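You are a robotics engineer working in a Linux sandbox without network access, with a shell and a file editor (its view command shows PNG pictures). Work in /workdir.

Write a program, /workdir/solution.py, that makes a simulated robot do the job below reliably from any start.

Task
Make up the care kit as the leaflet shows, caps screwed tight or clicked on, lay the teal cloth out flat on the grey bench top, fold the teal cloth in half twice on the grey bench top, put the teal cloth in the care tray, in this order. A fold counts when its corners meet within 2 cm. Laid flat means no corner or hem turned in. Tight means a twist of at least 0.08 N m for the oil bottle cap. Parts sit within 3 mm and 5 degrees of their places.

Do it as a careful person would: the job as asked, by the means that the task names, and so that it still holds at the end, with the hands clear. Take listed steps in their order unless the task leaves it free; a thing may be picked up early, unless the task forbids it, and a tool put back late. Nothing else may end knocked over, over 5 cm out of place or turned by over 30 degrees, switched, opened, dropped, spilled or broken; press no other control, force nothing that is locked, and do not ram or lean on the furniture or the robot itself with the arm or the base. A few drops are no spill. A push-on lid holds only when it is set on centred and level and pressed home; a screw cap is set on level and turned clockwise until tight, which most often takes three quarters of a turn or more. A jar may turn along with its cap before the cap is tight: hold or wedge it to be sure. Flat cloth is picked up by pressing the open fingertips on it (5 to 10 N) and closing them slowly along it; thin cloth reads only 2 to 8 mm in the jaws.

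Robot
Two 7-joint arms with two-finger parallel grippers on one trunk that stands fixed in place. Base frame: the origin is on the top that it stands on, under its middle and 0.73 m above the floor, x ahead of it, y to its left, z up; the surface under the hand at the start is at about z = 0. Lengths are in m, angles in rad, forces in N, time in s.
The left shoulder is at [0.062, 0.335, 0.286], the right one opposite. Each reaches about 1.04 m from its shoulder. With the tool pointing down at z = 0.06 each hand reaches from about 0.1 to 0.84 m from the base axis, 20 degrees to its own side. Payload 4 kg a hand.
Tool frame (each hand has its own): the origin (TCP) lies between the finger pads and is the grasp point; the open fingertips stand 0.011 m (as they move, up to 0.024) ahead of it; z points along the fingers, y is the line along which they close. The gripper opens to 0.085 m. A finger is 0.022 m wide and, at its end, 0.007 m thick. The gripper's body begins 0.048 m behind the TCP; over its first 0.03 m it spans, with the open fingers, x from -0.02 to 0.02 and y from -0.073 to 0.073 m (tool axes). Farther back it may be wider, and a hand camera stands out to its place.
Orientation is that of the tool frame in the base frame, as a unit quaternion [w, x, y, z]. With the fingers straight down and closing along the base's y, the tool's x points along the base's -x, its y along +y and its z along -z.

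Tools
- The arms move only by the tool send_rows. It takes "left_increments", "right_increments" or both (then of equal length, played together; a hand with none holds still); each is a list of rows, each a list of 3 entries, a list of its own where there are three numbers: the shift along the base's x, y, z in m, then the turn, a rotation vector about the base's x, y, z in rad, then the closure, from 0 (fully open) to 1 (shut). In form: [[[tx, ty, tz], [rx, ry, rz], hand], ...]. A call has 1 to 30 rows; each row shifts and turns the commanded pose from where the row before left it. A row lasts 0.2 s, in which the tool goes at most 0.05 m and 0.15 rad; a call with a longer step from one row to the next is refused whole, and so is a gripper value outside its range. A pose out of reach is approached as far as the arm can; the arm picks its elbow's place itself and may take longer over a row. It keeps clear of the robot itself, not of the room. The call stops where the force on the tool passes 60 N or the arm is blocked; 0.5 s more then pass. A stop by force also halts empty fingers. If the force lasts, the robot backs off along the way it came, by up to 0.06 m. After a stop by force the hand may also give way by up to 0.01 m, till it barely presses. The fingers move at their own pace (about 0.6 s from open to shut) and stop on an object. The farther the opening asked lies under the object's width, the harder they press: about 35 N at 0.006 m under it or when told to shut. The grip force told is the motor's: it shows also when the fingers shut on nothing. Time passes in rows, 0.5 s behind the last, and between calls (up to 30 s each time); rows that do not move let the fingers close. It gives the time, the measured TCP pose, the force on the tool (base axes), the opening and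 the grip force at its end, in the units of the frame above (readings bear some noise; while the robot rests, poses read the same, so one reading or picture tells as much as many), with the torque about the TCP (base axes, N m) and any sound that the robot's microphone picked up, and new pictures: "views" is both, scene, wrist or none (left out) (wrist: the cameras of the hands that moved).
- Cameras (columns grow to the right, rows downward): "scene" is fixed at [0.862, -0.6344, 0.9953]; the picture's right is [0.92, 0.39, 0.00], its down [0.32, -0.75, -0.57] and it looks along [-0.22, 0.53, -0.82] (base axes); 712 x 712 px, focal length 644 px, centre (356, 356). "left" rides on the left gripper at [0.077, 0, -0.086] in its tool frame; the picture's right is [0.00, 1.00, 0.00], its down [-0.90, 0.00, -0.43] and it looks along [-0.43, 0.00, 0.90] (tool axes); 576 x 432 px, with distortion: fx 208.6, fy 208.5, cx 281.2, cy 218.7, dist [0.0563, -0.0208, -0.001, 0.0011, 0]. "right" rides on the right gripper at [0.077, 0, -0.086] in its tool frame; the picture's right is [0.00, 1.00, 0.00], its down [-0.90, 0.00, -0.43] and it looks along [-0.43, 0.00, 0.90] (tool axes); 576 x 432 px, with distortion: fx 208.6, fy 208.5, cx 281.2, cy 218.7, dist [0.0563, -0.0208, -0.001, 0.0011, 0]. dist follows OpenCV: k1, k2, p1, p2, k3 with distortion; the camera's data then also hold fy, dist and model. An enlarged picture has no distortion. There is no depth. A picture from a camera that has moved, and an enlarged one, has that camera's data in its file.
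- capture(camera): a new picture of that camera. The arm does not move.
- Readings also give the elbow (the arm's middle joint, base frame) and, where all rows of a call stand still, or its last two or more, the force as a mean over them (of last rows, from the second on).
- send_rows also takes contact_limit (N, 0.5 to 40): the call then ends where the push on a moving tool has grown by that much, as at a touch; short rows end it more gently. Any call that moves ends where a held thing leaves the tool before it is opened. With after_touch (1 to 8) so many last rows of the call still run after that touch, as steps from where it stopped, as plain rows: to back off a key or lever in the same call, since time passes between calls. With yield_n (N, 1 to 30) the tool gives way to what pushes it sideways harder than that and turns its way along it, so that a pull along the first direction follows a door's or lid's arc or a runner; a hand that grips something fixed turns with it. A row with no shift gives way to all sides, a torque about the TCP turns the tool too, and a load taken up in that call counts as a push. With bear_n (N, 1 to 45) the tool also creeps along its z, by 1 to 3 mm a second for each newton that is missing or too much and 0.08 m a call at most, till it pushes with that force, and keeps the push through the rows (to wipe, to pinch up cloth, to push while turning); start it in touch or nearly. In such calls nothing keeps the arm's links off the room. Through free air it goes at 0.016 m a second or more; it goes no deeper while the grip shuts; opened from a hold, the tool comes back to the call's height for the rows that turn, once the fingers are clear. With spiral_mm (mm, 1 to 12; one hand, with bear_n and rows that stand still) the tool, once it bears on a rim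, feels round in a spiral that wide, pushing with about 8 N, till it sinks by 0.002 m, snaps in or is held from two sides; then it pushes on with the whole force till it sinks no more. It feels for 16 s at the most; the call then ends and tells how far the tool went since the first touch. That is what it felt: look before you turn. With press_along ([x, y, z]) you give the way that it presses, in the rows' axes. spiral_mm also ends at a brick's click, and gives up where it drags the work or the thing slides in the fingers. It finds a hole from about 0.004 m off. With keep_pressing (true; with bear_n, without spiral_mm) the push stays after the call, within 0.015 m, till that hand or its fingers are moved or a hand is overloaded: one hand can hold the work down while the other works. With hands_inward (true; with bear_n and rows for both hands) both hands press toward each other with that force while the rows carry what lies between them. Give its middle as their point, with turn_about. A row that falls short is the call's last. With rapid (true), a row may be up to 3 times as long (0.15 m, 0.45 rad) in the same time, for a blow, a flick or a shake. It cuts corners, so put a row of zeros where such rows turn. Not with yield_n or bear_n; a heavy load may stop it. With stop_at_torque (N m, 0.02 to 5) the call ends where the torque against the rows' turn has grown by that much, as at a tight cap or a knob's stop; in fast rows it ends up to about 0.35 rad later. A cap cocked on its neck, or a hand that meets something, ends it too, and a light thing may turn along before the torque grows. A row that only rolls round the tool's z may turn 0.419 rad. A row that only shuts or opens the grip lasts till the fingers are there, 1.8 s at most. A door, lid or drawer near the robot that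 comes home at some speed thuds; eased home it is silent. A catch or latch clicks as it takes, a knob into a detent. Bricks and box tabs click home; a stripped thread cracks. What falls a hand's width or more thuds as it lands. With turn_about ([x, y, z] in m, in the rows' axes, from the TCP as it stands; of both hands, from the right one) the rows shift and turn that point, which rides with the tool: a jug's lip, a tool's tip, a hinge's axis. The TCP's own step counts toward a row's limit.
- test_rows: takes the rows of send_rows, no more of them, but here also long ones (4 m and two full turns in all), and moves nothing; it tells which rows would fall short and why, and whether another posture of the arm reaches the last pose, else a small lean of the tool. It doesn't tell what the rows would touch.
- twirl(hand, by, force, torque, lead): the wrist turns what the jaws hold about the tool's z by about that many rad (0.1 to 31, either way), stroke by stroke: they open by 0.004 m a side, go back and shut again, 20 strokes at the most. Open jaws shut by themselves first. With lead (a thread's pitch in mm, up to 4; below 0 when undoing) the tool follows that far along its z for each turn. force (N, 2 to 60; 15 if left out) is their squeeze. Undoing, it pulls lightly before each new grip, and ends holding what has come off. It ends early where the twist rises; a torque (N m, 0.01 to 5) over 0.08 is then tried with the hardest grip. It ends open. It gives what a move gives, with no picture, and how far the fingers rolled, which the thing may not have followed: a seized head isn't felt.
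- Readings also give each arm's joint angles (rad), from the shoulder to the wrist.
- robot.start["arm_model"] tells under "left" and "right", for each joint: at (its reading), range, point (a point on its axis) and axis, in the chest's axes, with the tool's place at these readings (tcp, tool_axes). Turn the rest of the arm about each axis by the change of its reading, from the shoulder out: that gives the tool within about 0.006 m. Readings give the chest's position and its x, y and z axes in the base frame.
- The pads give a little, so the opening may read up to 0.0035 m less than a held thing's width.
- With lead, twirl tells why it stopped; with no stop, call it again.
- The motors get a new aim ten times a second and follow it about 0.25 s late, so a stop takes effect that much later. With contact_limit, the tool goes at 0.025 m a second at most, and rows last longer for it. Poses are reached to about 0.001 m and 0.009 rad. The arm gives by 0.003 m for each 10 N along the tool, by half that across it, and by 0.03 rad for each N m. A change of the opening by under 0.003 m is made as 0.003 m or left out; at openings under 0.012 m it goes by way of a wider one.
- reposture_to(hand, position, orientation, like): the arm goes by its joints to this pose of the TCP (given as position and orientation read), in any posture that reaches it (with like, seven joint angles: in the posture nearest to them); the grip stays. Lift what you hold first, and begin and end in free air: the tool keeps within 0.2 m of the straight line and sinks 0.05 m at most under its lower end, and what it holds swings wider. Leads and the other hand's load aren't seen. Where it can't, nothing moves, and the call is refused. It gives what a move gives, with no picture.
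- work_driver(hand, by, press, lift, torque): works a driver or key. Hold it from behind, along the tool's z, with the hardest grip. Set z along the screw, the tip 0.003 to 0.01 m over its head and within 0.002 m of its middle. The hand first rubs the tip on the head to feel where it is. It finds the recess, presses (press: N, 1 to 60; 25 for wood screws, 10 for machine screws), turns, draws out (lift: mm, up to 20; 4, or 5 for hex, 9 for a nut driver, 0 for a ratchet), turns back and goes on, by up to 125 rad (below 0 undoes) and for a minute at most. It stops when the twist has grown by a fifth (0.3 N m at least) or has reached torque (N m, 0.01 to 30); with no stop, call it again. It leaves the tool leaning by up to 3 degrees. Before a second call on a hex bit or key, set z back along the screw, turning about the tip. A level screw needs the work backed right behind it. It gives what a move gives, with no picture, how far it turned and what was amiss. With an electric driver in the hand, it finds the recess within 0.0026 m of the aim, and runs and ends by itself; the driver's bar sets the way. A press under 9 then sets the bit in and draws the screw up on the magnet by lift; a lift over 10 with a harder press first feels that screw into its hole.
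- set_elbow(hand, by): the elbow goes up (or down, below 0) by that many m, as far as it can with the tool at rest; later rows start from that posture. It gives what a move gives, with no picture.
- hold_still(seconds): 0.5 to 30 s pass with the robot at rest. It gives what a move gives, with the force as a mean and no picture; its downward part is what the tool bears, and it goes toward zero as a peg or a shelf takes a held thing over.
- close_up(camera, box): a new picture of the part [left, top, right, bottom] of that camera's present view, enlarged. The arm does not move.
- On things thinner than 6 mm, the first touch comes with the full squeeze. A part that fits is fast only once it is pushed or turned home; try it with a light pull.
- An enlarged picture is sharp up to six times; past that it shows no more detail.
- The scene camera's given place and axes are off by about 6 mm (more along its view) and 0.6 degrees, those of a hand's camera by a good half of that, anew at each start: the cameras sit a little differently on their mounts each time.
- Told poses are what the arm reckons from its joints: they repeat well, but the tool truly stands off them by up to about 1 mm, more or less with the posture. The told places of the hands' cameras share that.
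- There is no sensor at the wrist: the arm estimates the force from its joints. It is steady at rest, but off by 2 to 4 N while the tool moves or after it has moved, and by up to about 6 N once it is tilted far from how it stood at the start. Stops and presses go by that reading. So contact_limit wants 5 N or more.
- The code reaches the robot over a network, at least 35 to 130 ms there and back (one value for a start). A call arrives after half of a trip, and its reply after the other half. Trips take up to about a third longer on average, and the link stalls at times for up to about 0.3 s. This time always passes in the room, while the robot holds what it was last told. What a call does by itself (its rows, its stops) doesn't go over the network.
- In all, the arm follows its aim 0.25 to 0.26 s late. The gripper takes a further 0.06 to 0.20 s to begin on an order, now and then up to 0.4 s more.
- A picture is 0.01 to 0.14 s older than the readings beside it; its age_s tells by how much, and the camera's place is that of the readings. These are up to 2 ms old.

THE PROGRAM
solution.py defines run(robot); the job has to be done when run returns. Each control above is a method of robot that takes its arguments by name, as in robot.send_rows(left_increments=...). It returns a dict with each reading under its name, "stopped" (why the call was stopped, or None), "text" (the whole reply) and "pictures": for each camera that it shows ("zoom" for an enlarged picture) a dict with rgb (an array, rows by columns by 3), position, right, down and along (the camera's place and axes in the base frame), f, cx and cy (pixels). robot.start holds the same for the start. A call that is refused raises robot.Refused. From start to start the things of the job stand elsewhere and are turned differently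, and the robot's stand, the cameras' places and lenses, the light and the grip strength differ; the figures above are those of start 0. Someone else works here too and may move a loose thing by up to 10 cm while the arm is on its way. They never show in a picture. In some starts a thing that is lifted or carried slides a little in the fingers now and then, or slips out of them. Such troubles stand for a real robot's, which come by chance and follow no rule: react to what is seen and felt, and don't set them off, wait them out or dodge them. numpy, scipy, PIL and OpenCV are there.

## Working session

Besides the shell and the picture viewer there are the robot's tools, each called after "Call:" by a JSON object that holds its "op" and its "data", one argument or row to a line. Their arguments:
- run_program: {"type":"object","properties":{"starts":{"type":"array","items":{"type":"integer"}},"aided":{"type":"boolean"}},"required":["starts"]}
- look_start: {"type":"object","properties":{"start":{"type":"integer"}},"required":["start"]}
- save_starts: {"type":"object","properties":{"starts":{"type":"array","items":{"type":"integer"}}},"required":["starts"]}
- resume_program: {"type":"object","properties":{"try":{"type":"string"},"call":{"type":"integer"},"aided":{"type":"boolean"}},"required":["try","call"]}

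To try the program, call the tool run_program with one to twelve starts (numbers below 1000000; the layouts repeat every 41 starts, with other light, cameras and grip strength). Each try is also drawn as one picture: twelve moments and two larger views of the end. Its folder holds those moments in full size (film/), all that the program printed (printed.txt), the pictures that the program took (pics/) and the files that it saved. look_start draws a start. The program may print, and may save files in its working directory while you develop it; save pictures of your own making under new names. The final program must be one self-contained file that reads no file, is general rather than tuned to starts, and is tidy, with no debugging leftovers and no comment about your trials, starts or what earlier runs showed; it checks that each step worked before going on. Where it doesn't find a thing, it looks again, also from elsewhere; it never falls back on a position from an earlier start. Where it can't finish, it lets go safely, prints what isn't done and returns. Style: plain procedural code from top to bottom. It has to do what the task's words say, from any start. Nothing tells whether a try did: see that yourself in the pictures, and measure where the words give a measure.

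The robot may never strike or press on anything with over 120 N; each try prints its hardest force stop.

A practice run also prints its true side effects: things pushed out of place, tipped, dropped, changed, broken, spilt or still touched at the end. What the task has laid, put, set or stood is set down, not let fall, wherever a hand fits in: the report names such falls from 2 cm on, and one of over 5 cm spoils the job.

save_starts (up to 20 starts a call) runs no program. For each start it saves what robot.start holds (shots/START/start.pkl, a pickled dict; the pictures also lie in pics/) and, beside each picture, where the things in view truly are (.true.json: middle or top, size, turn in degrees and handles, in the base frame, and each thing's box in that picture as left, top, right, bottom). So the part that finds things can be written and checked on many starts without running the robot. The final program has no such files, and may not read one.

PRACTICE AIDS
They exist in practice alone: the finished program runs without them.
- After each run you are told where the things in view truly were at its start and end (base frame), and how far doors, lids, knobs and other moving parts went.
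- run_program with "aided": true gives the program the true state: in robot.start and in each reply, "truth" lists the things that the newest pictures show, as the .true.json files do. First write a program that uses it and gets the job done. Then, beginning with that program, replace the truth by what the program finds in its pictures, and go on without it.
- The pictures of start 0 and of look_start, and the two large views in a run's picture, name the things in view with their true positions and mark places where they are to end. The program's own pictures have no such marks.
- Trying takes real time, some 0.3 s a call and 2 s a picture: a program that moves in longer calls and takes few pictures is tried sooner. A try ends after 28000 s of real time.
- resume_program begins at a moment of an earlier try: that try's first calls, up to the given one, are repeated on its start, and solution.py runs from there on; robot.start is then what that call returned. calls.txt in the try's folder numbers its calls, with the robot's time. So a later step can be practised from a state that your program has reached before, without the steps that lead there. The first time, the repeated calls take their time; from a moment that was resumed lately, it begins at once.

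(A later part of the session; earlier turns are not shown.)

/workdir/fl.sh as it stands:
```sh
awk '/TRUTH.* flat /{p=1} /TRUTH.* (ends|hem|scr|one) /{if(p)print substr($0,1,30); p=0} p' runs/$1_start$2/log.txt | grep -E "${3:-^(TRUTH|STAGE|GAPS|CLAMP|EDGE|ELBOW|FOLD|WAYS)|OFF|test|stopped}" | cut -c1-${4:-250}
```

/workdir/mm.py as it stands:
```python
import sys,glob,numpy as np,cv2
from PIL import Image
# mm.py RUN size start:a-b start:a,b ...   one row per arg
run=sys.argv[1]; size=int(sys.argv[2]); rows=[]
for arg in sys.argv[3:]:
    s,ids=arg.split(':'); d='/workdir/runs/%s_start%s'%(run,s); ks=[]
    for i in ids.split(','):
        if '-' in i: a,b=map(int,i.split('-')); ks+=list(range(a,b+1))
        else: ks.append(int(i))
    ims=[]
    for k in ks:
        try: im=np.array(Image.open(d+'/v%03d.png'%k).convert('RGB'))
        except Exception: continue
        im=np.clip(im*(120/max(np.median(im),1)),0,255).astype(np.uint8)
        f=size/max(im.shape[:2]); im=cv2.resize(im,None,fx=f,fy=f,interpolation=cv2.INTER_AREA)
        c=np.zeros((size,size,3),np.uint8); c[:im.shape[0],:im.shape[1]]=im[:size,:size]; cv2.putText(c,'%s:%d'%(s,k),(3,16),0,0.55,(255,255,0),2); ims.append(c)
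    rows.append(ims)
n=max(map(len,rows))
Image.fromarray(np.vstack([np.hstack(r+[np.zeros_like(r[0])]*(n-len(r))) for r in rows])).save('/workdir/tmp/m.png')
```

```bash
cd /workdir && ./fl.sh 032 3 . 330 | head -120; ls runs/032_start3 | head -80
```

```text
TRUTH 3 flat A0.99 0.98 0.009 pairs [288.0, 291.0, 294.0, 295.0, 409.0, 418.0] ((0.419 -0.184 0.001) (0.707 -0.168 0.003) (0.698 0.127 0.001) (0.407 0.11 0.001))
SLIDE -2.4843 [0.6414, -0.0227, 0.0] [0.698, -0.09, 0.0] ((True 0.244) (True 0.244) (True 0.2484)) [-177.5157, 182.4843]
  mv t=179.8 w=518 (l 12 [0.6354, 0.0979, 0.0279] e [-0.7, -1.3, 0.9] gap 0.0 28.1 F [0.4, 0.5, -2.7] q7 -0.305 ) (r 12 [0.6467, -0.1446, 0.027] e [0.0, -0.0, 0.0] gap 0.0 24.5 F [0.0, -1.9, 1.3] q7 -0.145 )
  mv t=182.8 w=528 (l 12 [0.6947, 0.0313, 0.0266] e [0.0, -0.7, -1.7] gap 0.0 28.1 F [-1.8, 1.4, 4.1] q7 -0.384 ) (r 12 [0.6986, -0.2101, 0.0251] e [0.6, 1.9, -1.9] gap 0.0 24.9 F [-1.2, 0.3, 4.8] q7 -0.079 )
  mv t=186.6 w=535 (l 5 [0.6938, 0.0814, 0.2118] e [-0.9, 0.1, -4.8] gap 0.0 28.1 F [0.0, -0.1, -0.2] q7 -0.323 ) (r 5 [0.6976, -0.2616, 0.2115] e [-1.0, -1.5, -3.6] gap 0.0 25.2 F [-0.3, -0.8, -0.6] q7 -0.033 )
  mv t=189.6 w=538 (l 9 [0.5204, -0.03, 0.3436] e [-0.6, 0.0, -0.4] gap 0.0851 0.0 F [0.6, 0.1, -2.3] q7 -0.6 ) (r 9 [0.4197, -0.4506, 0.2811] e [-0.3, -0.6, 1.1] gap 0.0851 0.1 F [1.7, 0.1, -0.2] q7 0.391 )
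  snap 20 left
  mv t=191.8 w=542 (l 3 [0.5834, -0.0896, 0.3438] e [-0.1, 0.0, -0.2] gap 0.0851 0.0 F [-1.0, 1.4, -0.3] q7 -0.613 ) (r 3 [0.4201, -0.4501, 0.2807] e [0.1, -0.1, 0.7] gap 0.0851 0.0 F [1.4, -0.3, 1.2] q7 0.386 )
  snap 21 left
TRUTH 3 slid1 A0.99 0.99 0.008 pairs [291.0, 292.0, 293.0, 293.0, 411.0, 416.0] ((0.465 -0.234 0.001) (0.757 -0.235 0.004) (0.761 0.058 -0.01) (0.47 0.059 0.001))
EDGE [[0.4735, 0.0586, 0.0], [0.4678, -0.2326, 0.0]] [[0.7648, 0.0566, 0.0], [0.7591, -0.2351, 0.0]] [[0.7599, 0.0566, 0.0], [0.7603, -0.2351, 0.0]]
CLAMP [[0.757, 0.0366, 0.003], [0.757, -0.2151, 0.003]] 0.085 (0.6624 0.6648) (0.002 0.002)
  mv t=198.0 w=549 (l 26 [0.7363, 0.0995, 0.075] e [0.8, -0.0, -0.7] gap 0.0851 0.0 F [-1.1, 2.5, -0.6] q7 0.616 ) (r 26 [0.736, -0.2787, 0.0755] e [0.5, -0.7, -0.2] gap 0.0851 0.1 F [-1.9, -1.4, 2.6] q7 -2.283 )
ELBOW [0.444, 0.3751, 0.452] [0.444, 0.3751, 0.452] [0.0006, -0.0005, 0.0]
  mv t=200.8 w=552 (l 3 [0.7443, 0.0552, 0.0374] e [1.9, 0.8, 0.7] gap 0.0851 0.0 F [-4.2, 2.2, -0.9] q7 0.604 ) (r 3 [0.7429, -0.2329, 0.0368] e [0.5, 0.0, 0.1] gap 0.0851 0.1 F [-2.3, -0.2, 1.3] q7 -2.272 )
  mv t=203.2 w=557 (l 3 [0.7488, 0.027, 0.0149] e [0.7, 10.1, 10.7] gap 0.0851 0.1 F [2.5, 1.9, 1.0] q7 0.588 OFF) (r 3 [0.7483, -0.2046, 0.0133] e [0.2, -9.2, 9.1] gap 0.0851 0.0 F [2.7, 1.5, 0.5] q7 -2.274 ) stopped in row 3 (left hand): the force on the tool changed by as much as was asked; the commanded pose now lies on the 
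  mv t=205.7 w=561 (l 6 [0.6925, 0.1071, 0.2104] e [-2.4, 0.2, -1.7] gap 0.0851 0.0 F [-2.1, 2.4, -0.1] q7 0.286 ) (r 6 [0.6936, -0.2869, 0.2129] e [-1.3, -1.5, 0.8] gap 0.0851 0.1 F [-1.0, 0.3, -0.6] q7 -2.588 )
  mv t=210.9 w=567 (l 23 [0.5211, -0.0287, 0.3443] e [0.1, 1.3, 0.3] gap 0.0851 0.0 F [-1.6, 0.1, -2.2] q7 -0.62 ) (r 23 [0.4208, -0.4499, 0.2787] e [0.8, 0.1, -1.3] gap 0.0851 0.1 F [0.6, -1.1, 0.7] q7 0.386 )
  snap 22 left
  mv t=212.2 w=570 (l 3 [0.5848, -0.0884, 0.3445] e [1.0, 1.1, 0.5] gap 0.0851 0.1 F [-0.7, -0.3, -0.7] q7 -0.635 ) (r 3 [0.4205, -0.45, 0.2789] e [0.5, 0.0, -1.1] gap 0.0851 0.0 F [0.4, -1.3, 0.3] q7 0.38 )
  snap 23 left
TRUTH 3 missed A0.99 0.99 0.008 pairs [291.0, 292.0, 293.0, 293.0, 411.0, 416.0] ((0.465 -0.234 0.001) (0.757 -0.235 0.004) (0.761 0.058 -0.009) (0.47 0.059 0.001))
EDGE [[0.4732, 0.059, 0.0], [0.4678, -0.2329, 0.0]] [[0.7631, 0.0568, 0.0], [0.7577, -0.2346, 0.0]] [[0.7603, 0.0568, 0.0], [0.7604, -0.2346, 0.0]]
CLAMP [[0.757, 0.0368, 0.003], [0.757, -0.2146, 0.003]] 0.085 (0.6624 0.6647) (0.002 0.002)
  mv t=219.2 w=579 (l 26 [0.7347, 0.1002, 0.0776] e [-0.8, 0.5, 1.9] gap 0.0851 0.1 F [-1.8, 0.8, 0.9] q7 0.592 ) (r 26 [0.7362, -0.277, 0.074] e [0.7, 0.5, -1.7] gap 0.0851 0.1 F [-0.3, -1.5, 1.8] q7 -2.283 )
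ELBOW [0.4419, 0.384, 0.4541] [0.442, 0.358, 0.4601] [0.0001, -0.0001, 0.0]
  mv t=221.7 w=582 (l 3 [0.7427, 0.0541, 0.0371] e [0.3, -0.5, 0.4] gap 0.0851 0.0 F [-1.4, 1.6, 1.5] q7 0.648 ) (r 3 [0.7434, -0.2326, 0.0351] e [1.0, -0.1, -1.6] gap 0.0851 0.0 F [-1.8, -0.2, 0.2] q7 -2.274 )
  mv t=225.1 w=589 (l 3 [0.7514, 0.0195, 0.0083] e [3.3, 2.4, 4.1] gap 0.0851 0.4 F [2.2, 6.8, 4.6] q7 0.618 ) (r 3 [0.7505, -0.196, 0.0049] e [2.4, -1.1, 0.7] gap 0.0851 0.3 F [1.7, -2.4, 5.1] q7 -2.278 )
  snap 24 scene
STAGE under 24 ((465 -234 1) (757 -235 4) (761 58 -9) (470 59 1)) (291 292 293 293 411 416)
ELBOW [0.467, 0.309, 0.392] [2.2, 6.8, 4.6] [1.7, -2.4, 5.1]
  mv t=228.3 w=600 (l 13 [0.7548, 0.0536, 0.0207] e [0.0, -1.3, 2.0] gap 0.0016 34.8 F [-4.1, -0.1, 1.4] q7 0.583 ) (r 13 [0.7533, -0.2314, 0.0171] e [-1.5, 1.3, -1.6] gap 0.0016 34.5 F [-1.2, 1.8, 3.3] q7 -2.353 )
GAPS (0.0016 0.0016) ([-4.1, -0.1, 1.4] [-1.2, 1.8, 3.3])
  snap 25 scene
STAGE clamped 25 ((469 -236 1) (756 -231 16) (762 52 21) (472 57 1)) (283 287 291 293 405 411)
  snap 26 left
  snap 27 right
FOLD [[0.757, 0.0368, 0.003], [0.757, -0.2146, 0.003]] [[0.4781, 0.039, 0.013], [0.4696, -0.2129, 0.013]] -0.0064
  mv t=234.1 w=631 (l 17 [0.5374, 0.0589, 0.1076] e [0.7, 1.9, -3.4] gap 0.0016 34.7 F [-2.6, 0.0, 0.5] q7 2.855 ) (r 17 [0.5301, -0.2312, 0.1106] e [0.1, 0.5, -0.4] gap 0.0016 34.6 F [-1.8, 2.6, 0.5] q7 0.096 )
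  snap 28 scene
STAGE hang 28 ((469 -236 1) (530 -231 110) (534 55 113) (470 56 1)) (125 129 286 292 313 319)
  mv t=240.8 w=672 (l 46 [0.4903, 0.0576, 0.0527] e [1.8, -1.1, -0.3] gap 0.0016 34.7 F [-3.1, 1.5, 1.1] q7 -0.202 ) (r 46 [0.4792, -0.2325, 0.0521] e [-1.1, 0.2, -0.9] gap 0.0016 35.2 F [-1.6, 1.5, 1.1] q7 0.883 )
  mv t=244.7 w=699 (l 46 [0.4781, 0.0584, 0.026] e [-0.0, -0.8, 0.0] gap 0.0016 34.6 F [-3.5, -0.7, 1.0] q7 -1.881 ) (r 46 [0.4675, -0.2312, 0.025] e [-2.1, 1.9, -1.0] gap 0.0016 35.0 F [-1.2, 3.2, 2.3] q7 1.286 )
  snap 29 scene
STAGE laid 29 ((477 -229 1) (467 -231 23) (474 57 26) (429 58 1)) (24 51 287 288 291 292)
  snap 30 left
  snap 31 right
  mv t=247.9 w=716 (l 8 [0.4779, 0.0943, 0.1138] e [-0.9, 0.7, -0.4] gap 0.0196 0.1 F [-1.8, 3.2, -0.7] q7 -2.079 ) (r 8 [0.4706, -0.2698, 0.1137] e [0.4, -2.4, -0.5] gap 0.0196 0.0 F [-2.9, -0.8, 1.0] q7 1.117 )
  mv t=253.5 w=722 (l 25 [0.5211, -0.03, 0.3451] e [0.1, 0.0, 1.1] gap 0.0851 0.2 F [0.0, 0.4, -0.5] q7 -0.745 ) (r 25 [0.42, -0.4492, 0.2811] e [0.0, 0.8, 1.1] gap 0.0851 0.1 F [0.1, -1.4, 1.2] q7 0.4 )
  snap 32 left
TRUTH 3 fold1 A0.43 0.44 0.032 pairs [21.0, 65.0, 281.0, 281.0, 286.0, 289.0] ((0.477 -0.229 0.001) (0.46 -0.228 0.014) (0.486 0.052 0.005) (0.421 0.055 0.001))
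  snap 33 left
FOLDED 0.4332 [-0.036, -0.0113, -0.0018, 0.0033] 0.0216 [0.0014, 0.0001, 0.0021, 0.0033]
  mv t=254.9 w=726 (l 2 [0.5212, -0.0296, 0.345] e [0.2, 0.4, 1.0] gap 0.0851 0.1 F [-1.0, -0.1, -0.3] q7 -0.749 ) (r 2 [0.4201, -0.4488, 0.2809] e [0.1, 1.2, 0.9] gap 0.0851 0.0 F [0.0, -0.9, 1.0] q7 0.4 )
  snap 34 left
FLAT 0.036 0.4334 [0.1108, 0.2925, 0.1341, 0.2955] [0.0014, 0.0009, 0.0017, 0.0025] 0.0226
STROKE 0.0426 [92.0, -2.0, -207.0, 102.0] 0.2235 [-1.0, -0.0, -0.0] 5
TRUTH 3 ends A0.43 0.44 0.032 
TRUTH 3 flat A0.97 0.97 0.008 pairs [283.0, 290.0, 293.0, 295.0, 406.0, 415.0] ((0.683 0.103 0.005) (0.675 -0.19 0.001) (0.385 -0.173 0.001) (0.388 0.11 0.004))
SLIDE 0.0234 [0.6195, -0.0418, 0.0] [0.698, -0.09, 0.0] ((True 0.244) (True 0.244) (True 0.2484)) [-180.0234, 179.9766]
  mv t=408.8 w=1237 (l 12 [0.6198, 0.0799, 0.0265] e [0.3, -0.3, -0.5] gap 0.0 28.4 F [-0.2, 0.4, -1.6] q7 -0.55 ) (r 12 [0.6206, -0.1632, 0.027] e [1.2, 0.6, -0.0] gap 0.0 25.4 F [0.1, 0.1, 0.7] q7 -0.162 )
  mv t=411.8 w=1252 (l 12 [0.6957, 0.0326, 0.0265] e [1.0, 0.6, -1.8] gap 0.0 27.8 F [-1.2, -0.4, 4.3] q7 -0.583 ) (r 12 [0.6994, -0.2101, 0.0253] e [1.4, 1.9, -1.7] gap 0.0 25.3 F [-1.9, 0.9, 6.3] q7 -0.089 )
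  mv t=414.3 w=1258 (l 5 [0.6945, 0.0822, 0.2129] e [-1.2, -0.4, -3.6] gap 0.0 27.9 F [-1.4, -0.2, -0.2] q7 -0.468 ) (r 5 [0.6988, -0.2611, 0.211] e [-0.6, -1.0, -4.3] gap 0.0 25.8 F [-0.2, -0.7, 1.2] q7 -0.044 )
  mv t=418.2 w=1264 (l 9 [0.5216, -0.0288, 0.3444] e [0.6, 1.2, 0.4] gap 0.0848 0.1 F [-0.3, 1.6, -1.2] q7 -0.721 ) (r 9 [0.4207, -0.4496, 0.2787] e [0.7, 0.4, -1.3] gap 0.0851 0.0 F [-0.7, -1.1, -0.3] q7 0.38 )
  snap 48 left
  mv t=420.2 w=1267 (l 3 [0.5846, -0.0811, 0.3441] e [0.6, 1.5, 0.1] gap 0.0848 0.1 F [-1.0, 0.8, -0.8] q7 -0.724 ) (r 3 [0.4194, -0.4497, 0.2798] e [-0.6, 0.3, -0.2] gap 0.0851 0.0 F [0.6, -0.7, -0.1] q7 0.38 )
  snap 49 left
TRUTH 3 slid1 A0.97 0.97 0.007 pairs [284.0, 292.0, 292.0, 295.0, 405.0, 417.0] ((0.76 0.056 -0.007) (0.752 -0.236 -0.003) (0.458 -0.214 0.001) (0.469 0.07 0.005))
EDGE [[0.4754, 0.0689, 0.0], [0.4673, -0.2166, 0.0]] [[0.7652, 0.0543, 0.0], [0.7569, -0.2348, 0.0]] [[0.7601, 0.0545, 0.0], [0.7589, -0.2349, 0.0]]
CLAMP [[0.757, 0.0344, 0.003], [0.757, -0.2148, 0.003]] 0.085 (0.6627 0.6648) (0.002 0.002)
  mv t=427.2 w=1277 (l 26 [0.7354, 0.0983, 0.0756] e [-0.1, 1.0, -0.1] gap 0.0848 0.2 F [-1.9, 2.5, -0.3] q7 0.387 ) (r 26 [0.7358, -0.2776, 0.075] e [0.3, 0.1, -0.7] gap 0.0851 0.2 F [-1.4, -0.8, 1.4] q7 -2.283 )
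ELBOW [0.4431, 0.437, 0.423] [0.443, 0.3591, 0.457] [-0.0, 0.0009, 0.0004]
  mv t=430.5 w=1283 (l 3 [0.7424, 0.0531, 0.0373] e [0.0, 0.9, 0.6] gap 0.0848 0.1 F [-1.1, 3.2, 0.2] q7 0.649 ) (r 3 [0.7428, -0.2326, 0.0363] e [0.4, 0.0, -0.4] gap 0.0851 0.0 F [-2.5, -0.5, 1.6] q7 -2.272 )
  mv t=432.6 w=1288 (l 3 [0.7475, 0.0297, 0.019] e [-0.6, 15.1, 14.8] gap 0.0844 0.1 F [2.2, 0.8, 0.8] q7 0.634 OFF) (r 3 [0.7473, -0.2088, 0.0181] e [-0.8, -13.7, 13.9] gap 0.0851 0.0 F [4.6, 0.8, 1.2] q7 -2.271 OFF) stopped in row 3 (right hand): the force on the tool changed by as much as was asked; the commanded pose now lie
  mv t=435.9 w=1293 (l 6 [0.6936, 0.1064, 0.2116] e [-1.3, 1.8, -0.5] gap 0.0848 0.0 F [-2.9, 2.6, 0.0] q7 0.305 ) (r 6 [0.693, -0.2884, 0.2117] e [-1.9, -3.3, -0.4] gap 0.0851 0.1 F [-1.6, 0.2, 1.1] q7 -2.592 )
  mv t=441.1 w=1299 (l 23 [0.5213, -0.03, 0.3428] e [0.3, 0.0, -1.2] gap 0.0848 0.1 F [1.0, 1.0, -0.4] q7 -0.6 ) (r 23 [0.4203, -0.4488, 0.2803] e [0.3, 1.2, 0.3] gap 0.0851 0.0 F [0.2, -1.2, 0.7] q7 0.386 )
  snap 50 left
  mv t=442.6 w=1302 (l 3 [0.5841, -0.0834, 0.3436] e [0.0, -0.5, -0.4] gap 0.0848 0.1 F [-0.1, 0.9, 0.3] q7 -0.604 ) (r 3 [0.4206, -0.4486, 0.28] e [0.6, 1.4, 0.0] gap 0.0851 0.1 F [0.6, -1.2, 1.0] q7 0.382 )
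  snap 51 left
TRUTH 3 missed A0.97 0.97 0.007 pairs [284.0, 292.0, 292.0, 295.0, 405.0, 417.0] ((0.76 0.056 -0.007) (0.752 -0.236 -0.003) (0.458 -0.214 0.001) (0.469 0.07 0.005))
EDGE [[0.4753, 0.0691, 0.0], [0.468, -0.216, 0.0]] [[0.7634, 0.0541, 0.0], [0.7559, -0.2349, 0.0]] [[0.7597, 0.0543, 0.0], [0.7595, -0.2351, 0.0]]
CLAMP [[0.757, 0.0342, 0.003], [0.757, -0.2149, 0.003]] 0.085 (0.6627 0.6648) (0.002 0.002)
  mv t=449.1 w=1312 (l 26 [0.7353, 0.0971, 0.075] e [-0.2, 0.0, -0.7] gap 0.0848 0.1 F [-1.7, 2.0, -0.1] q7 0.627 ) (r 26 [0.7363, -0.2766, 0.0748] e [0.8, 1.2, -0.9] gap 0.0851 0.0 F [-1.1, -0.9, 2.4] q7 -2.283 )
ELBOW [0.4432, 0.371, 0.454] [0.4432, 0.371, 0.454] [-0.0003, -0.0005, -0.0008]
  mv t=451.1 w=1316 (l 3 [0.7426, 0.0515, 0.0366] e [0.2, -0.5, -0.1] gap 0.0848 0.7 F [-0.6, 2.6, 1.1] q7 0.616 ) (r 3 [0.7426, -0.231, 0.0355] e [0.2, 1.8, -1.2] gap 0.0851 0.1 F [-0.7, -0.4, 2.4] q7 -2.271 )
  mv t=452.7 w=1319 (l 3 [0.7446, 0.0398, 0.0275] e [-3.5, 25.3, 23.3] gap 0.0848 0.0 F [2.4, 0.2, -0.6] q7 0.609 OFF) (r 3 [0.7451, -0.221, 0.0272] e [-3.0, -25.8, 23.0] gap 0.0851 0.0 F [-0.1, 0.6, -0.1] q7 -2.271 OFF) stopped in row 2 (left hand): the force on the tool changed by as much as was asked; the commanded pose now l
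  mv t=454.6 w=1323 (l 6 [0.6936, 0.1067, 0.2123] e [-1.3, 2.2, 0.2] gap 0.0848 0.0 F [-3.1, 2.0, 0.2] q7 0.281 ) (r 6 [0.6949, -0.2857, 0.2125] e [0.0, -0.5, 0.4] gap 0.0851 0.1 F [-1.3, 0.2, 1.1] q7 -2.59 )
  mv t=460.5 w=1333 (l 23 [0.5221, -0.0295, 0.3443] e [1.1, 0.5, 0.3] gap 0.0848 0.0 F [-0.8, 0.1, -1.0] q7 -0.611 ) (r 23 [0.4202, -0.4506, 0.2806] e [0.2, -0.6, 0.6] gap 0.0851 0.0 F [1.3, 0.1, 0.5] q7 0.375 )
  snap 52 left
  mv t=461.8 w=1335 (l 3 [0.585, -0.0824, 0.3432] e [1.5, 0.1, -0.8] gap 0.0848 0.1 F [1.6, 0.8, -1.3] q7 -0.616 ) (r 3 [0.4202, -0.4507, 0.2807] e [0.2, -0.7, 0.7] gap 0.0851 0.0 F [1.2, 0.3, 0.5] q7 0.375 )
  snap 53 left
TRUTH 3 missed A0.97 0.97 0.007 pairs [284.0, 292.0, 292.0, 295.0, 405.0, 417.0] ((0.76 0.056 -0.007) (0.752 -0.236 -0.003) (0.458 -0.214 0.001) (0.469 0.07 0.005))
EDGE [[0.4749, 0.069, 0.0], [0.4671, -0.2167, 0.0]] [[0.7632, 0.0545, 0.0], [0.7553, -0.2344, 0.0]] [[0.76, 0.0546, 0.0], [0.7585, -0.2346, 0.0]]
CLAMP [[0.757, 0.0345, 0.003], [0.757, -0.2145, 0.003]] 0.085 (0.6626 0.6647) (0.002 0.002)
  mv t=468.7 w=1344 (l 26 [0.7374, 0.0975, 0.075] e [1.9, 0.1, -0.7] gap 0.0848 0.1 F [-2.3, 2.1, 0.0] q7 0.592 ) (r 26 [0.7357, -0.2786, 0.0761] e [0.2, -1.2, 0.4] gap 0.0851 0.0 F [-0.7, -0.7, 2.4] q7 -2.292 )
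ELBOW [0.445, 0.3811, 0.4481] [0.4451, 0.3518, 0.4552] [0.0, 0.0002, 0.0004]
  mv t=471.8 w=1347 (l 3 [0.7427, 0.0526, 0.0377] e [0.3, 0.2, 1.0] gap 0.0848 0.0 F [-2.6, 2.0, 0.5] q7 0.654 ) (r 3 [0.7423, -0.2338, 0.0377] e [-0.1, -1.5, 1.0] gap 0.0851 0.0 F [0.4, -0.7, 2.1] q7 -2.278 )
  mv t=474.1 w=1351 (l 3 [0.7479, 0.0278, 0.0175] e [-0.2, 13.0, 13.3] gap 0.0848 0.1 F [1.7, 0.4, 0.4] q7 0.641 OFF) (r 3 [0.7475, -0.2084, 0.019] e [-0.6, -13.6, 14.8] gap 0.0851 0.1 F [3.1, 1.8, 1.2] q7 -2.285 OFF) stopped in row 3 (left hand): the force on the tool changed by as much as was asked; the commanded pose now lies
  mv t=477.4 w=1357 (l 6 [0.6929, 0.1062, 0.2117] e [-2.0, 1.4, -0.4] gap 0.0848 0.0 F [-0.9, 2.1, -0.5] q7 0.318 ) (r 6 [0.6936, -0.2879, 0.211] e [-1.3, -3.1, -1.1] gap 0.0851 0.0 F [-1.0, -0.5, 1.6] q7 -2.583 )
  mv t=482.7 w=1364 (l 23 [0.5213, -0.0304, 0.3444] e [0.3, -0.4, 0.4] gap 0.0848 0.0 F [-0.7, 0.2, -0.1] q7 -0.586 ) (r 23 [0.42, -0.4501, 0.2788] e [0.0, -0.1, -1.2] gap 0.0851 0.1 F [0.3, -0.4, 1.0] q7 0.374 )
  snap 54 left
  mv t=484.0 w=1366 (l 3 [0.5841, -0.0838, 0.3441] e [0.3, -0.8, 0.1] gap 0.0848 0.0 F [1.0, 0.2, -1.7] q7 -0.583 ) (r 3 [0.4202, -0.4501, 0.2787] e [0.2, -0.1, -1.3] gap 0.0851 0.1 F [-0.3, -0.6, 0.4] q7 0.372 )
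  snap 55 left
TRUTH 3 missed A0.97 0.97 0.007 pairs [284.0, 292.0, 292.0, 295.0, 405.0, 417.0] ((0.76 0.056 -0.007) (0.752 -0.236 -0.003) (0.458 -0.214 0.001) (0.469 0.07 0.005))
EDGE [[0.4753, 0.0687, 0.0], [0.4671, -0.2172, 0.0]] [[0.7636, 0.054, 0.0], [0.7553, -0.2348, 0.0]] [[0.7599, 0.0542, 0.0], [0.7589, -0.235, 0.0]]
CLAMP [[0.757, 0.0341, 0.003], [0.757, -0.2149, 0.003]] 0.085 (0.6627 0.6648) (0.002 0.002)
  mv t=490.9 w=1376 (l 26 [0.7369, 0.0967, 0.0753] e [1.4, -0.3, -0.4] gap 0.0848 0.1 F [-3.0, 1.8, 1.1] q7 0.648 ) (r 26 [0.736, -0.278, 0.0749] e [0.5, -0.2, -0.8] gap 0.0851 0.0 F [-1.3, 0.3, 0.7] q7 -2.288 )
ELBOW [0.4439, 0.362, 0.455] [0.4439, 0.362, 0.455] [0.0014, -0.0004, -0.0003]
  mv t=493.1 w=1379 (l 3 [0.7442, 0.0514, 0.036] e [1.8, -0.5, -0.7] gap 0.0848 0.0 F [-3.5, 1.9, 1.0] q7 0.634 ) (r 3 [0.7428, -0.2327, 0.0356] e [0.4, -0.0, -1.1] gap 0.0851 0.1 F [-1.8, -1.0, 1.8] q7 -2.276 )
  mv t=495.5 w=1384 (l 3 [0.7488, 0.0246, 0.0155] e [0.7, 10.2, 11.3] gap 0.0848 0.0 F [3.9, -0.6, 1.0] q7 0.618 OFF) (r 3 [0.7486, -0.2036, 0.0121] e [0.5, -8.5, 7.9] gap 0.0851 0.1 F [4.8, 1.4, 1.3] q7 -2.279 ) stopped in row 3 (left hand): the force on the tool changed by as much as was asked; the commanded pose now lies on t
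  mv t=498.4 w=1390 (l 6 [0.6926, 0.1063, 0.2109] e [-2.3, 1.9, -1.2] gap 0.0848 0.0 F [-2.2, 3.2, 0.4] q7 0.3 ) (r 6 [0.6933, -0.2877, 0.2125] e [-1.6, -2.6, 0.4] gap 0.0851 0.1 F [-1.3, -0.6, 2.0] q7 -2.587 )
  mv t=504.3 w=1397 (l 23 [0.5215, -0.0304, 0.3432] e [0.5, -0.4, -0.8] gap 0.0848 0.0 F [-0.1, 0.5, -0.8] q7 -0.597 ) (r 23 [0.4205, -0.4505, 0.281] e [0.5, -0.5, 1.0] gap 0.0851 0.0 F [1.4, 0.1, 1.0] q7 0.375 )
  snap 56 left
  mv t=506.4 w=1401 (l 3 [0.5831, -0.0836, 0.3434] e [-0.1, -1.0, -0.6] gap 0.0848 0.2 F [-0.9, 0.0, -0.8] q7 -0.606 ) (r 3 [0.4205, -0.4504, 0.2812] e [0.5, -0.4, 1.2] gap 0.0851 0.0 F [0.7, -0.9, 0.9] q7 0.374 )
  snap 57 left
TRUTH 3 missed A0.97 0.97 0.007 pairs [284.0, 292.0, 292.0, 295.0, 405.0, 417.0] ((0.76 0.056 -0.007) (0.752 -0.236 -0.003) (0.458 -0.214 0.001) (0.469 0.07 0.005))
TRUTH 3 fold1 A0.97 0.97 0.007 pairs [284.0, 292.0, 292.0, 295.0, 405.0, 417.0] ((0.76 0.056 -0.007) (0.752 -0.236 -0.003) (0.458 -0.214 0.001) (0.469 0.07 0.005))
  snap 58 left
FOLDED 0.968 [0.1387, 0.1394, -0.0033, -0.0012] 0.0061 [0.0007, 0.0011, 0.005, 0.0012]
  mv t=508.2 w=1404 (l 3 [0.5215, -0.031, 0.3434] e [0.5, -1.0, -0.6] gap 0.0848 0.0 F [-1.9, 0.2, -0.8] q7 -0.6 ) (r 3 [0.4205, -0.4504, 0.2811] e [0.5, -0.4, 1.1] gap 0.0851 0.0 F [0.3, -1.1, 0.6] q7 0.375 )
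calls.txt
d008_01_plan.png
d011_02_plan.png
d014_03_plan.png
d015_04_plan.png
d016_05_plan.png
d017_06_plan.png
d018_07_plan.png
d019_08_plan.png
d019_09_plan.png
d021_10_plan.png
d023_11_plan.png
d032_12_plan.png
d034_13_plan.png
d037_14_plan.png
d040_15_plan.png
d043_16_plan.png
d044_17_plan.png
d045_18_plan.png
d046_19_plan.png
d047_20_plan.png
d047_21_plan.png
d049_22_plan.png
d051_23_plan.png
d053_24_plan.png
d055_25_plan.png
d057_26_plan.png
d057_27_plan.png
d060_28_plan.png
d062_29_plan.png
d062_30_plan.png
d064_31_plan.png
d066_32_plan.png
d068_33_plan.png
d070_34_plan.png
d072_35_plan.png
d072_36_plan.png
d075_37_plan.png
d075_38_plan.png
film
film.png
log.txt
pics
printed.txt
solution.py
v001.pkl
v001.png
v002.pkl
v002.png
v003.pkl
v003.png
v004.pkl
v004.png
v005.pkl
v005.png
v006.pkl
v006.png
v007.pkl
v007.png
v008.pkl
v008.png
v009.pkl
v009.png
v010.pkl
v010.png
v011.pkl
v011.png
v012.pkl
v012.png
v013.pkl
v013.png
v014.pkl
v014.png
v015.pkl
v015.png
v016.pkl
v016.png
v017.pkl
v017.png
v018.pkl
```

```bash
cd /workdir && python3 mm.py 032 380 3:24,25,26,27 3:28,29,30,31 3:32,33 && cat tmp/src_031/d_fold.py
```

```text
# ---------------------------------------------------------------- folding and stowing the cloth

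T = dict(over=0.043, inset=0.022, back=0.013, slant=0.7, mid=1.0, end=0.65, roll0=0.2, roll1=2.95, lean=0.08, top=0.10)


def corners_from(P, ahead):
    """The outline's corners: near right, far right, far left and near left, with the far side facing ahead."""
    K = four_sides(P)[0]
    return np.roll(K, 2 - np.argmax((K + np.roll(K, 1, 0)) @ ahead), 0)


def slide(K, goal, marks, gap):
    """Presses on the cloth and draws it till its far side runs along the bench's front edge, with its middle at goal.

    marks: for each hand, how far behind that side and how far to the left it presses.
    """
    ahead, far = unit(K[1] + K[2] - K[0] - K[3]), (K[1] + K[2]) / 2
    turn, depth = -bearing(ahead), np.mean([back for back, _ in marks.values()])
    first, last = far - depth * ahead, goal - depth * EX
    arms = {h: rot(-EZ * turn) @ vec(depth - back, left, 0) for h, (back, left) in marks.items()}
    yaws = {h: easy_yaw(h, first + arm, np.cross(EZ, ahead), turn, last + rot(EZ * turn) @ arm, 0.1 * EX + 2 * arm) for h, arm in arms.items()}

    def poses(t):
        outs = {h: rot(EZ * t * turn) @ arm for h, arm in arms.items()}
        return {h: tips_at(h, first + t * (last - first) + out + 0.003 * EZ, yaws[h] + t * turn, gap,
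                           making_way(h, unit(out), yaws[h] + t * turn, 0.17 * (h == "right"))) for h, out in outs.items()}
    legs = [{**poses(t), "speed": 0.075} for t in (0.25, 0.5, 0.75, 1)]
    trace("SLIDE", np.degrees(turn), first, last, [(fits(poses(t)), len(marks) > 1 and arms_apart(poses(t))) for t in (0, 0.5, 1)], np.degrees(list(yaws.values())))
    if "left" not in marks:
        go("left", vec(0.45, 0.4, 0.33))
    if not done(move(*way_onto(poses(0)))):
        return False
    slid = done(move({"rows": 3}, *legs, {"rows": 1}, bear_n=5))
    trace("stage", "slid", last, 0.2)
    lift_off(marks)
    return slid


def from_the_side(h, p, way, slant, roll, gap, lean):
    """The pose of a hand that comes in from its side at a slant, rolled about its axis, with its lower fingertip at p."""
    out = SIDE_OF[h] * np.cross(EZ, way)
    z, up = -out * np.sin(slant) - EZ * np.cos(slant), EZ * np.sin(slant) - out * np.cos(slant)
    x = way * np.cos(roll) + up * np.sin(roll)
    R = rot(lean * np.cross(way, EZ)) @ np.column_stack([x, np.cross(z, x), z])
    return p + np.sign(R[2, 1]) * R[:, 1] * gap / 2 - reach_of_tips(gap) * R[:, 2], R, gap


def both(grip, middle, slant, roll, wider=0.0, gap=0.0, speed=0.12):
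    """A leg that brings the hands' lower fingertips either side of middle."""
    across, lean = np.cross(EZ, grip["way"]) * (grip["half"] + wider), T["lean"] * np.clip((middle[0] - 0.6) / 0.1, 0, 1)
    return {"speed": speed, **{h: from_the_side(h, middle + side * across, grip["way"], slant, roll + grip["rolls"][h], gap, lean)
                               for h, side in SIDE_OF.items()}}


def clamp(grip, middle):
    """Takes the overhanging corners by their faces, each with a finger from below."""
    C = np.array(TRUTH["teal cloth"]["own_corners"]); C = C[C[:, 0] > 0.725]
    droop = vec(0.004, 0, 0.006 - 0.7 * min(0, C[:, 2].min())) if len(C) else vec(0.004, 0, 0.012)
    low, how = middle - droop, (T["slant"], T["roll0"])
    legs = [both(grip, at(middle - 0.06 * EX, 0.17), *how, 0.09, OPEN, 0.24), both(grip, at(low, 0.03), *how, 0.06, OPEN, 0.24),
            both(grip, low - 0.02 * EZ, *how, 0.06, OPEN), both(grip, low - 0.02 * EZ, *how, 0.008, OPEN, 0.08)]
    trace("CLAMP", middle, grip["half"], droop, C, [[arm_span(h, *leg[h][:2]) for h in HANDS] for leg in legs], reachable(*legs))
    if not done(move(*legs)):
        return False
    trace("stage", "under", middle, grip["half"] + 0.06)
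    for h in HANDS: snap(h, tips(h), 0.07)
    move(both(grip, middle, *how, 0, OPEN, 0.05), *[both(grip, middle, *how, 0, gap) for gap in (0.07, 0.055, 0.04, 0.027, 0.015, 0)], {"rows": 3})
    trace("GAPS", [S[h]["gap"] for h in HANDS], [S[h]["force"] for h in HANDS])
    trace("stage", "clamped", middle, grip["half"] + 0.06)
    for h in HANDS: snap(h, tips(h), 0.07)
    return True


def fold(K, layers):
    """Takes the overhanging end over to the near one."""
    way = unit(K[1] + K[2] - K[0] - K[3])
    grip = dict(way=way, half=norm(K[3] - K[0]) / 2 - T["inset"], rolls=dict(left=0, right=np.pi))
    last = (K[0] + K[3]) / 2 + T["back"] * way + (0.007 + 0.002 * layers) * EZ
    first = at(last + (CLOTH - 2 * T["back"]) * way, 0.006)
    if not clamp(grip, first):
        return False
    legs = []
    for t in np.linspace(0, 1, 11)[1:]:
        height = min(T["top"], 0.24 * t, 0.24 * (1 - t))
        slant = np.interp(t, (0, 0.35, 0.6, 1), (T["slant"], T["mid"], T["mid"], T["end"]))
        roll = np.interp(t, (0, 0.3, 0.6, 1), (T["roll0"], 1.3, 1.8, T["roll1"]))
        legs.append(both(grip, first + t * (last - first) + height * EZ, slant, roll, -0.04 * height))
    trace("FOLD", last, reachable(*legs), min(room(np.vstack([leg[h][0] + hand_points(0) @ leg[h][1].T for h in HANDS]), ["bench"]) for leg in legs))
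    move(*legs[:5])
    trace("stage", "hang", (first + last) / 2 + 0.05 * EZ, 0.2)
    move(*legs[5:])
    trace("stage", "laid", last + 0.05 * EX, 0.2)
    for h in HANDS: snap(h, tips(h), 0.07)
    how = T["end"], T["roll1"]
    move(both(grip, last, *how, 0, 0.02), {"rows": 2}, both(grip, last + 0.004 * EZ, *how, 0.04, 0.02, 0.06),
         both(grip, last + 0.08 * EZ, *how, 0.04, 0.02, 0.2))
    return True


def stow(K):
    """Lifts the folded cloth by its overhanging corners and lays it into the tray's compartment."""
    (c, R), way, length = S["tray"], unit(K[1] + K[2] - K[0] - K[3]), CLOTH / 2 - T["back"]
    grip = dict(way=way, half=norm(K[3] - K[0]) / 2 - T["inset"], rolls=dict(left=0, right=0))
    first = (K[0] + K[3]) / 2 + length * way + 0.006 * EZ
    if not clamp(grip, first):
        return False
    there = dict(grip, way=max((-R[:, 1], R[:, 0], -R[:, 0], R[:, 1]), key=lambda d: d[0]))
    last = c + R @ vec(0, -0.035, 0.016) + (length - CLOTH / 4) * there["way"]
    legs = [both(grip, first - back * way + z * EZ, 0.8, roll) for back, z, roll in ((0.02, 0.035, 0.7), (0.08, 0.11, 1.3), (0.11, 0.17, 1.45))]
    legs += [both(there, last - back * there["way"] + z * EZ, slant, roll, speed=0.15) for back, z, slant, roll in (
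        (length + 0.008, length + 0.035, 0.7, 1.45), (length - 0.015, length - 0.02, 0.7, 1.2), (0.045, 0.04, 0.55, 0.7), (0.012, 0.012, 0.45, 0.3), (0, 0, 0.45, 0.1))]
    trace("STOW", last, reachable(*legs), [room(np.vstack([leg[h][0] + hand_points(0) @ leg[h][1].T for h in HANDS]), ["bench"]) for leg in legs])
    move(*legs[:4], {"rows": 3})
    trace("stage", "hang", last + 0.07 * (EZ - there["way"]), 0.15)
    move(*legs[4:])
    trace("stage", "laid", last - 0.05 * there["way"], 0.15)
    for h in HANDS: snap(h, tips(h), 0.07)
    move(both(there, last, 0.45, 0.1, 0, 0.016), {"rows": 2}, both(there, last + 0.035 * EZ, 0.45, 0.1, 0.03, 0.016, 0.06),
         both(there, last + 0.13 * EZ, 0.45, 0.1, 0.04, 0.016, 0.2))
    return True
```

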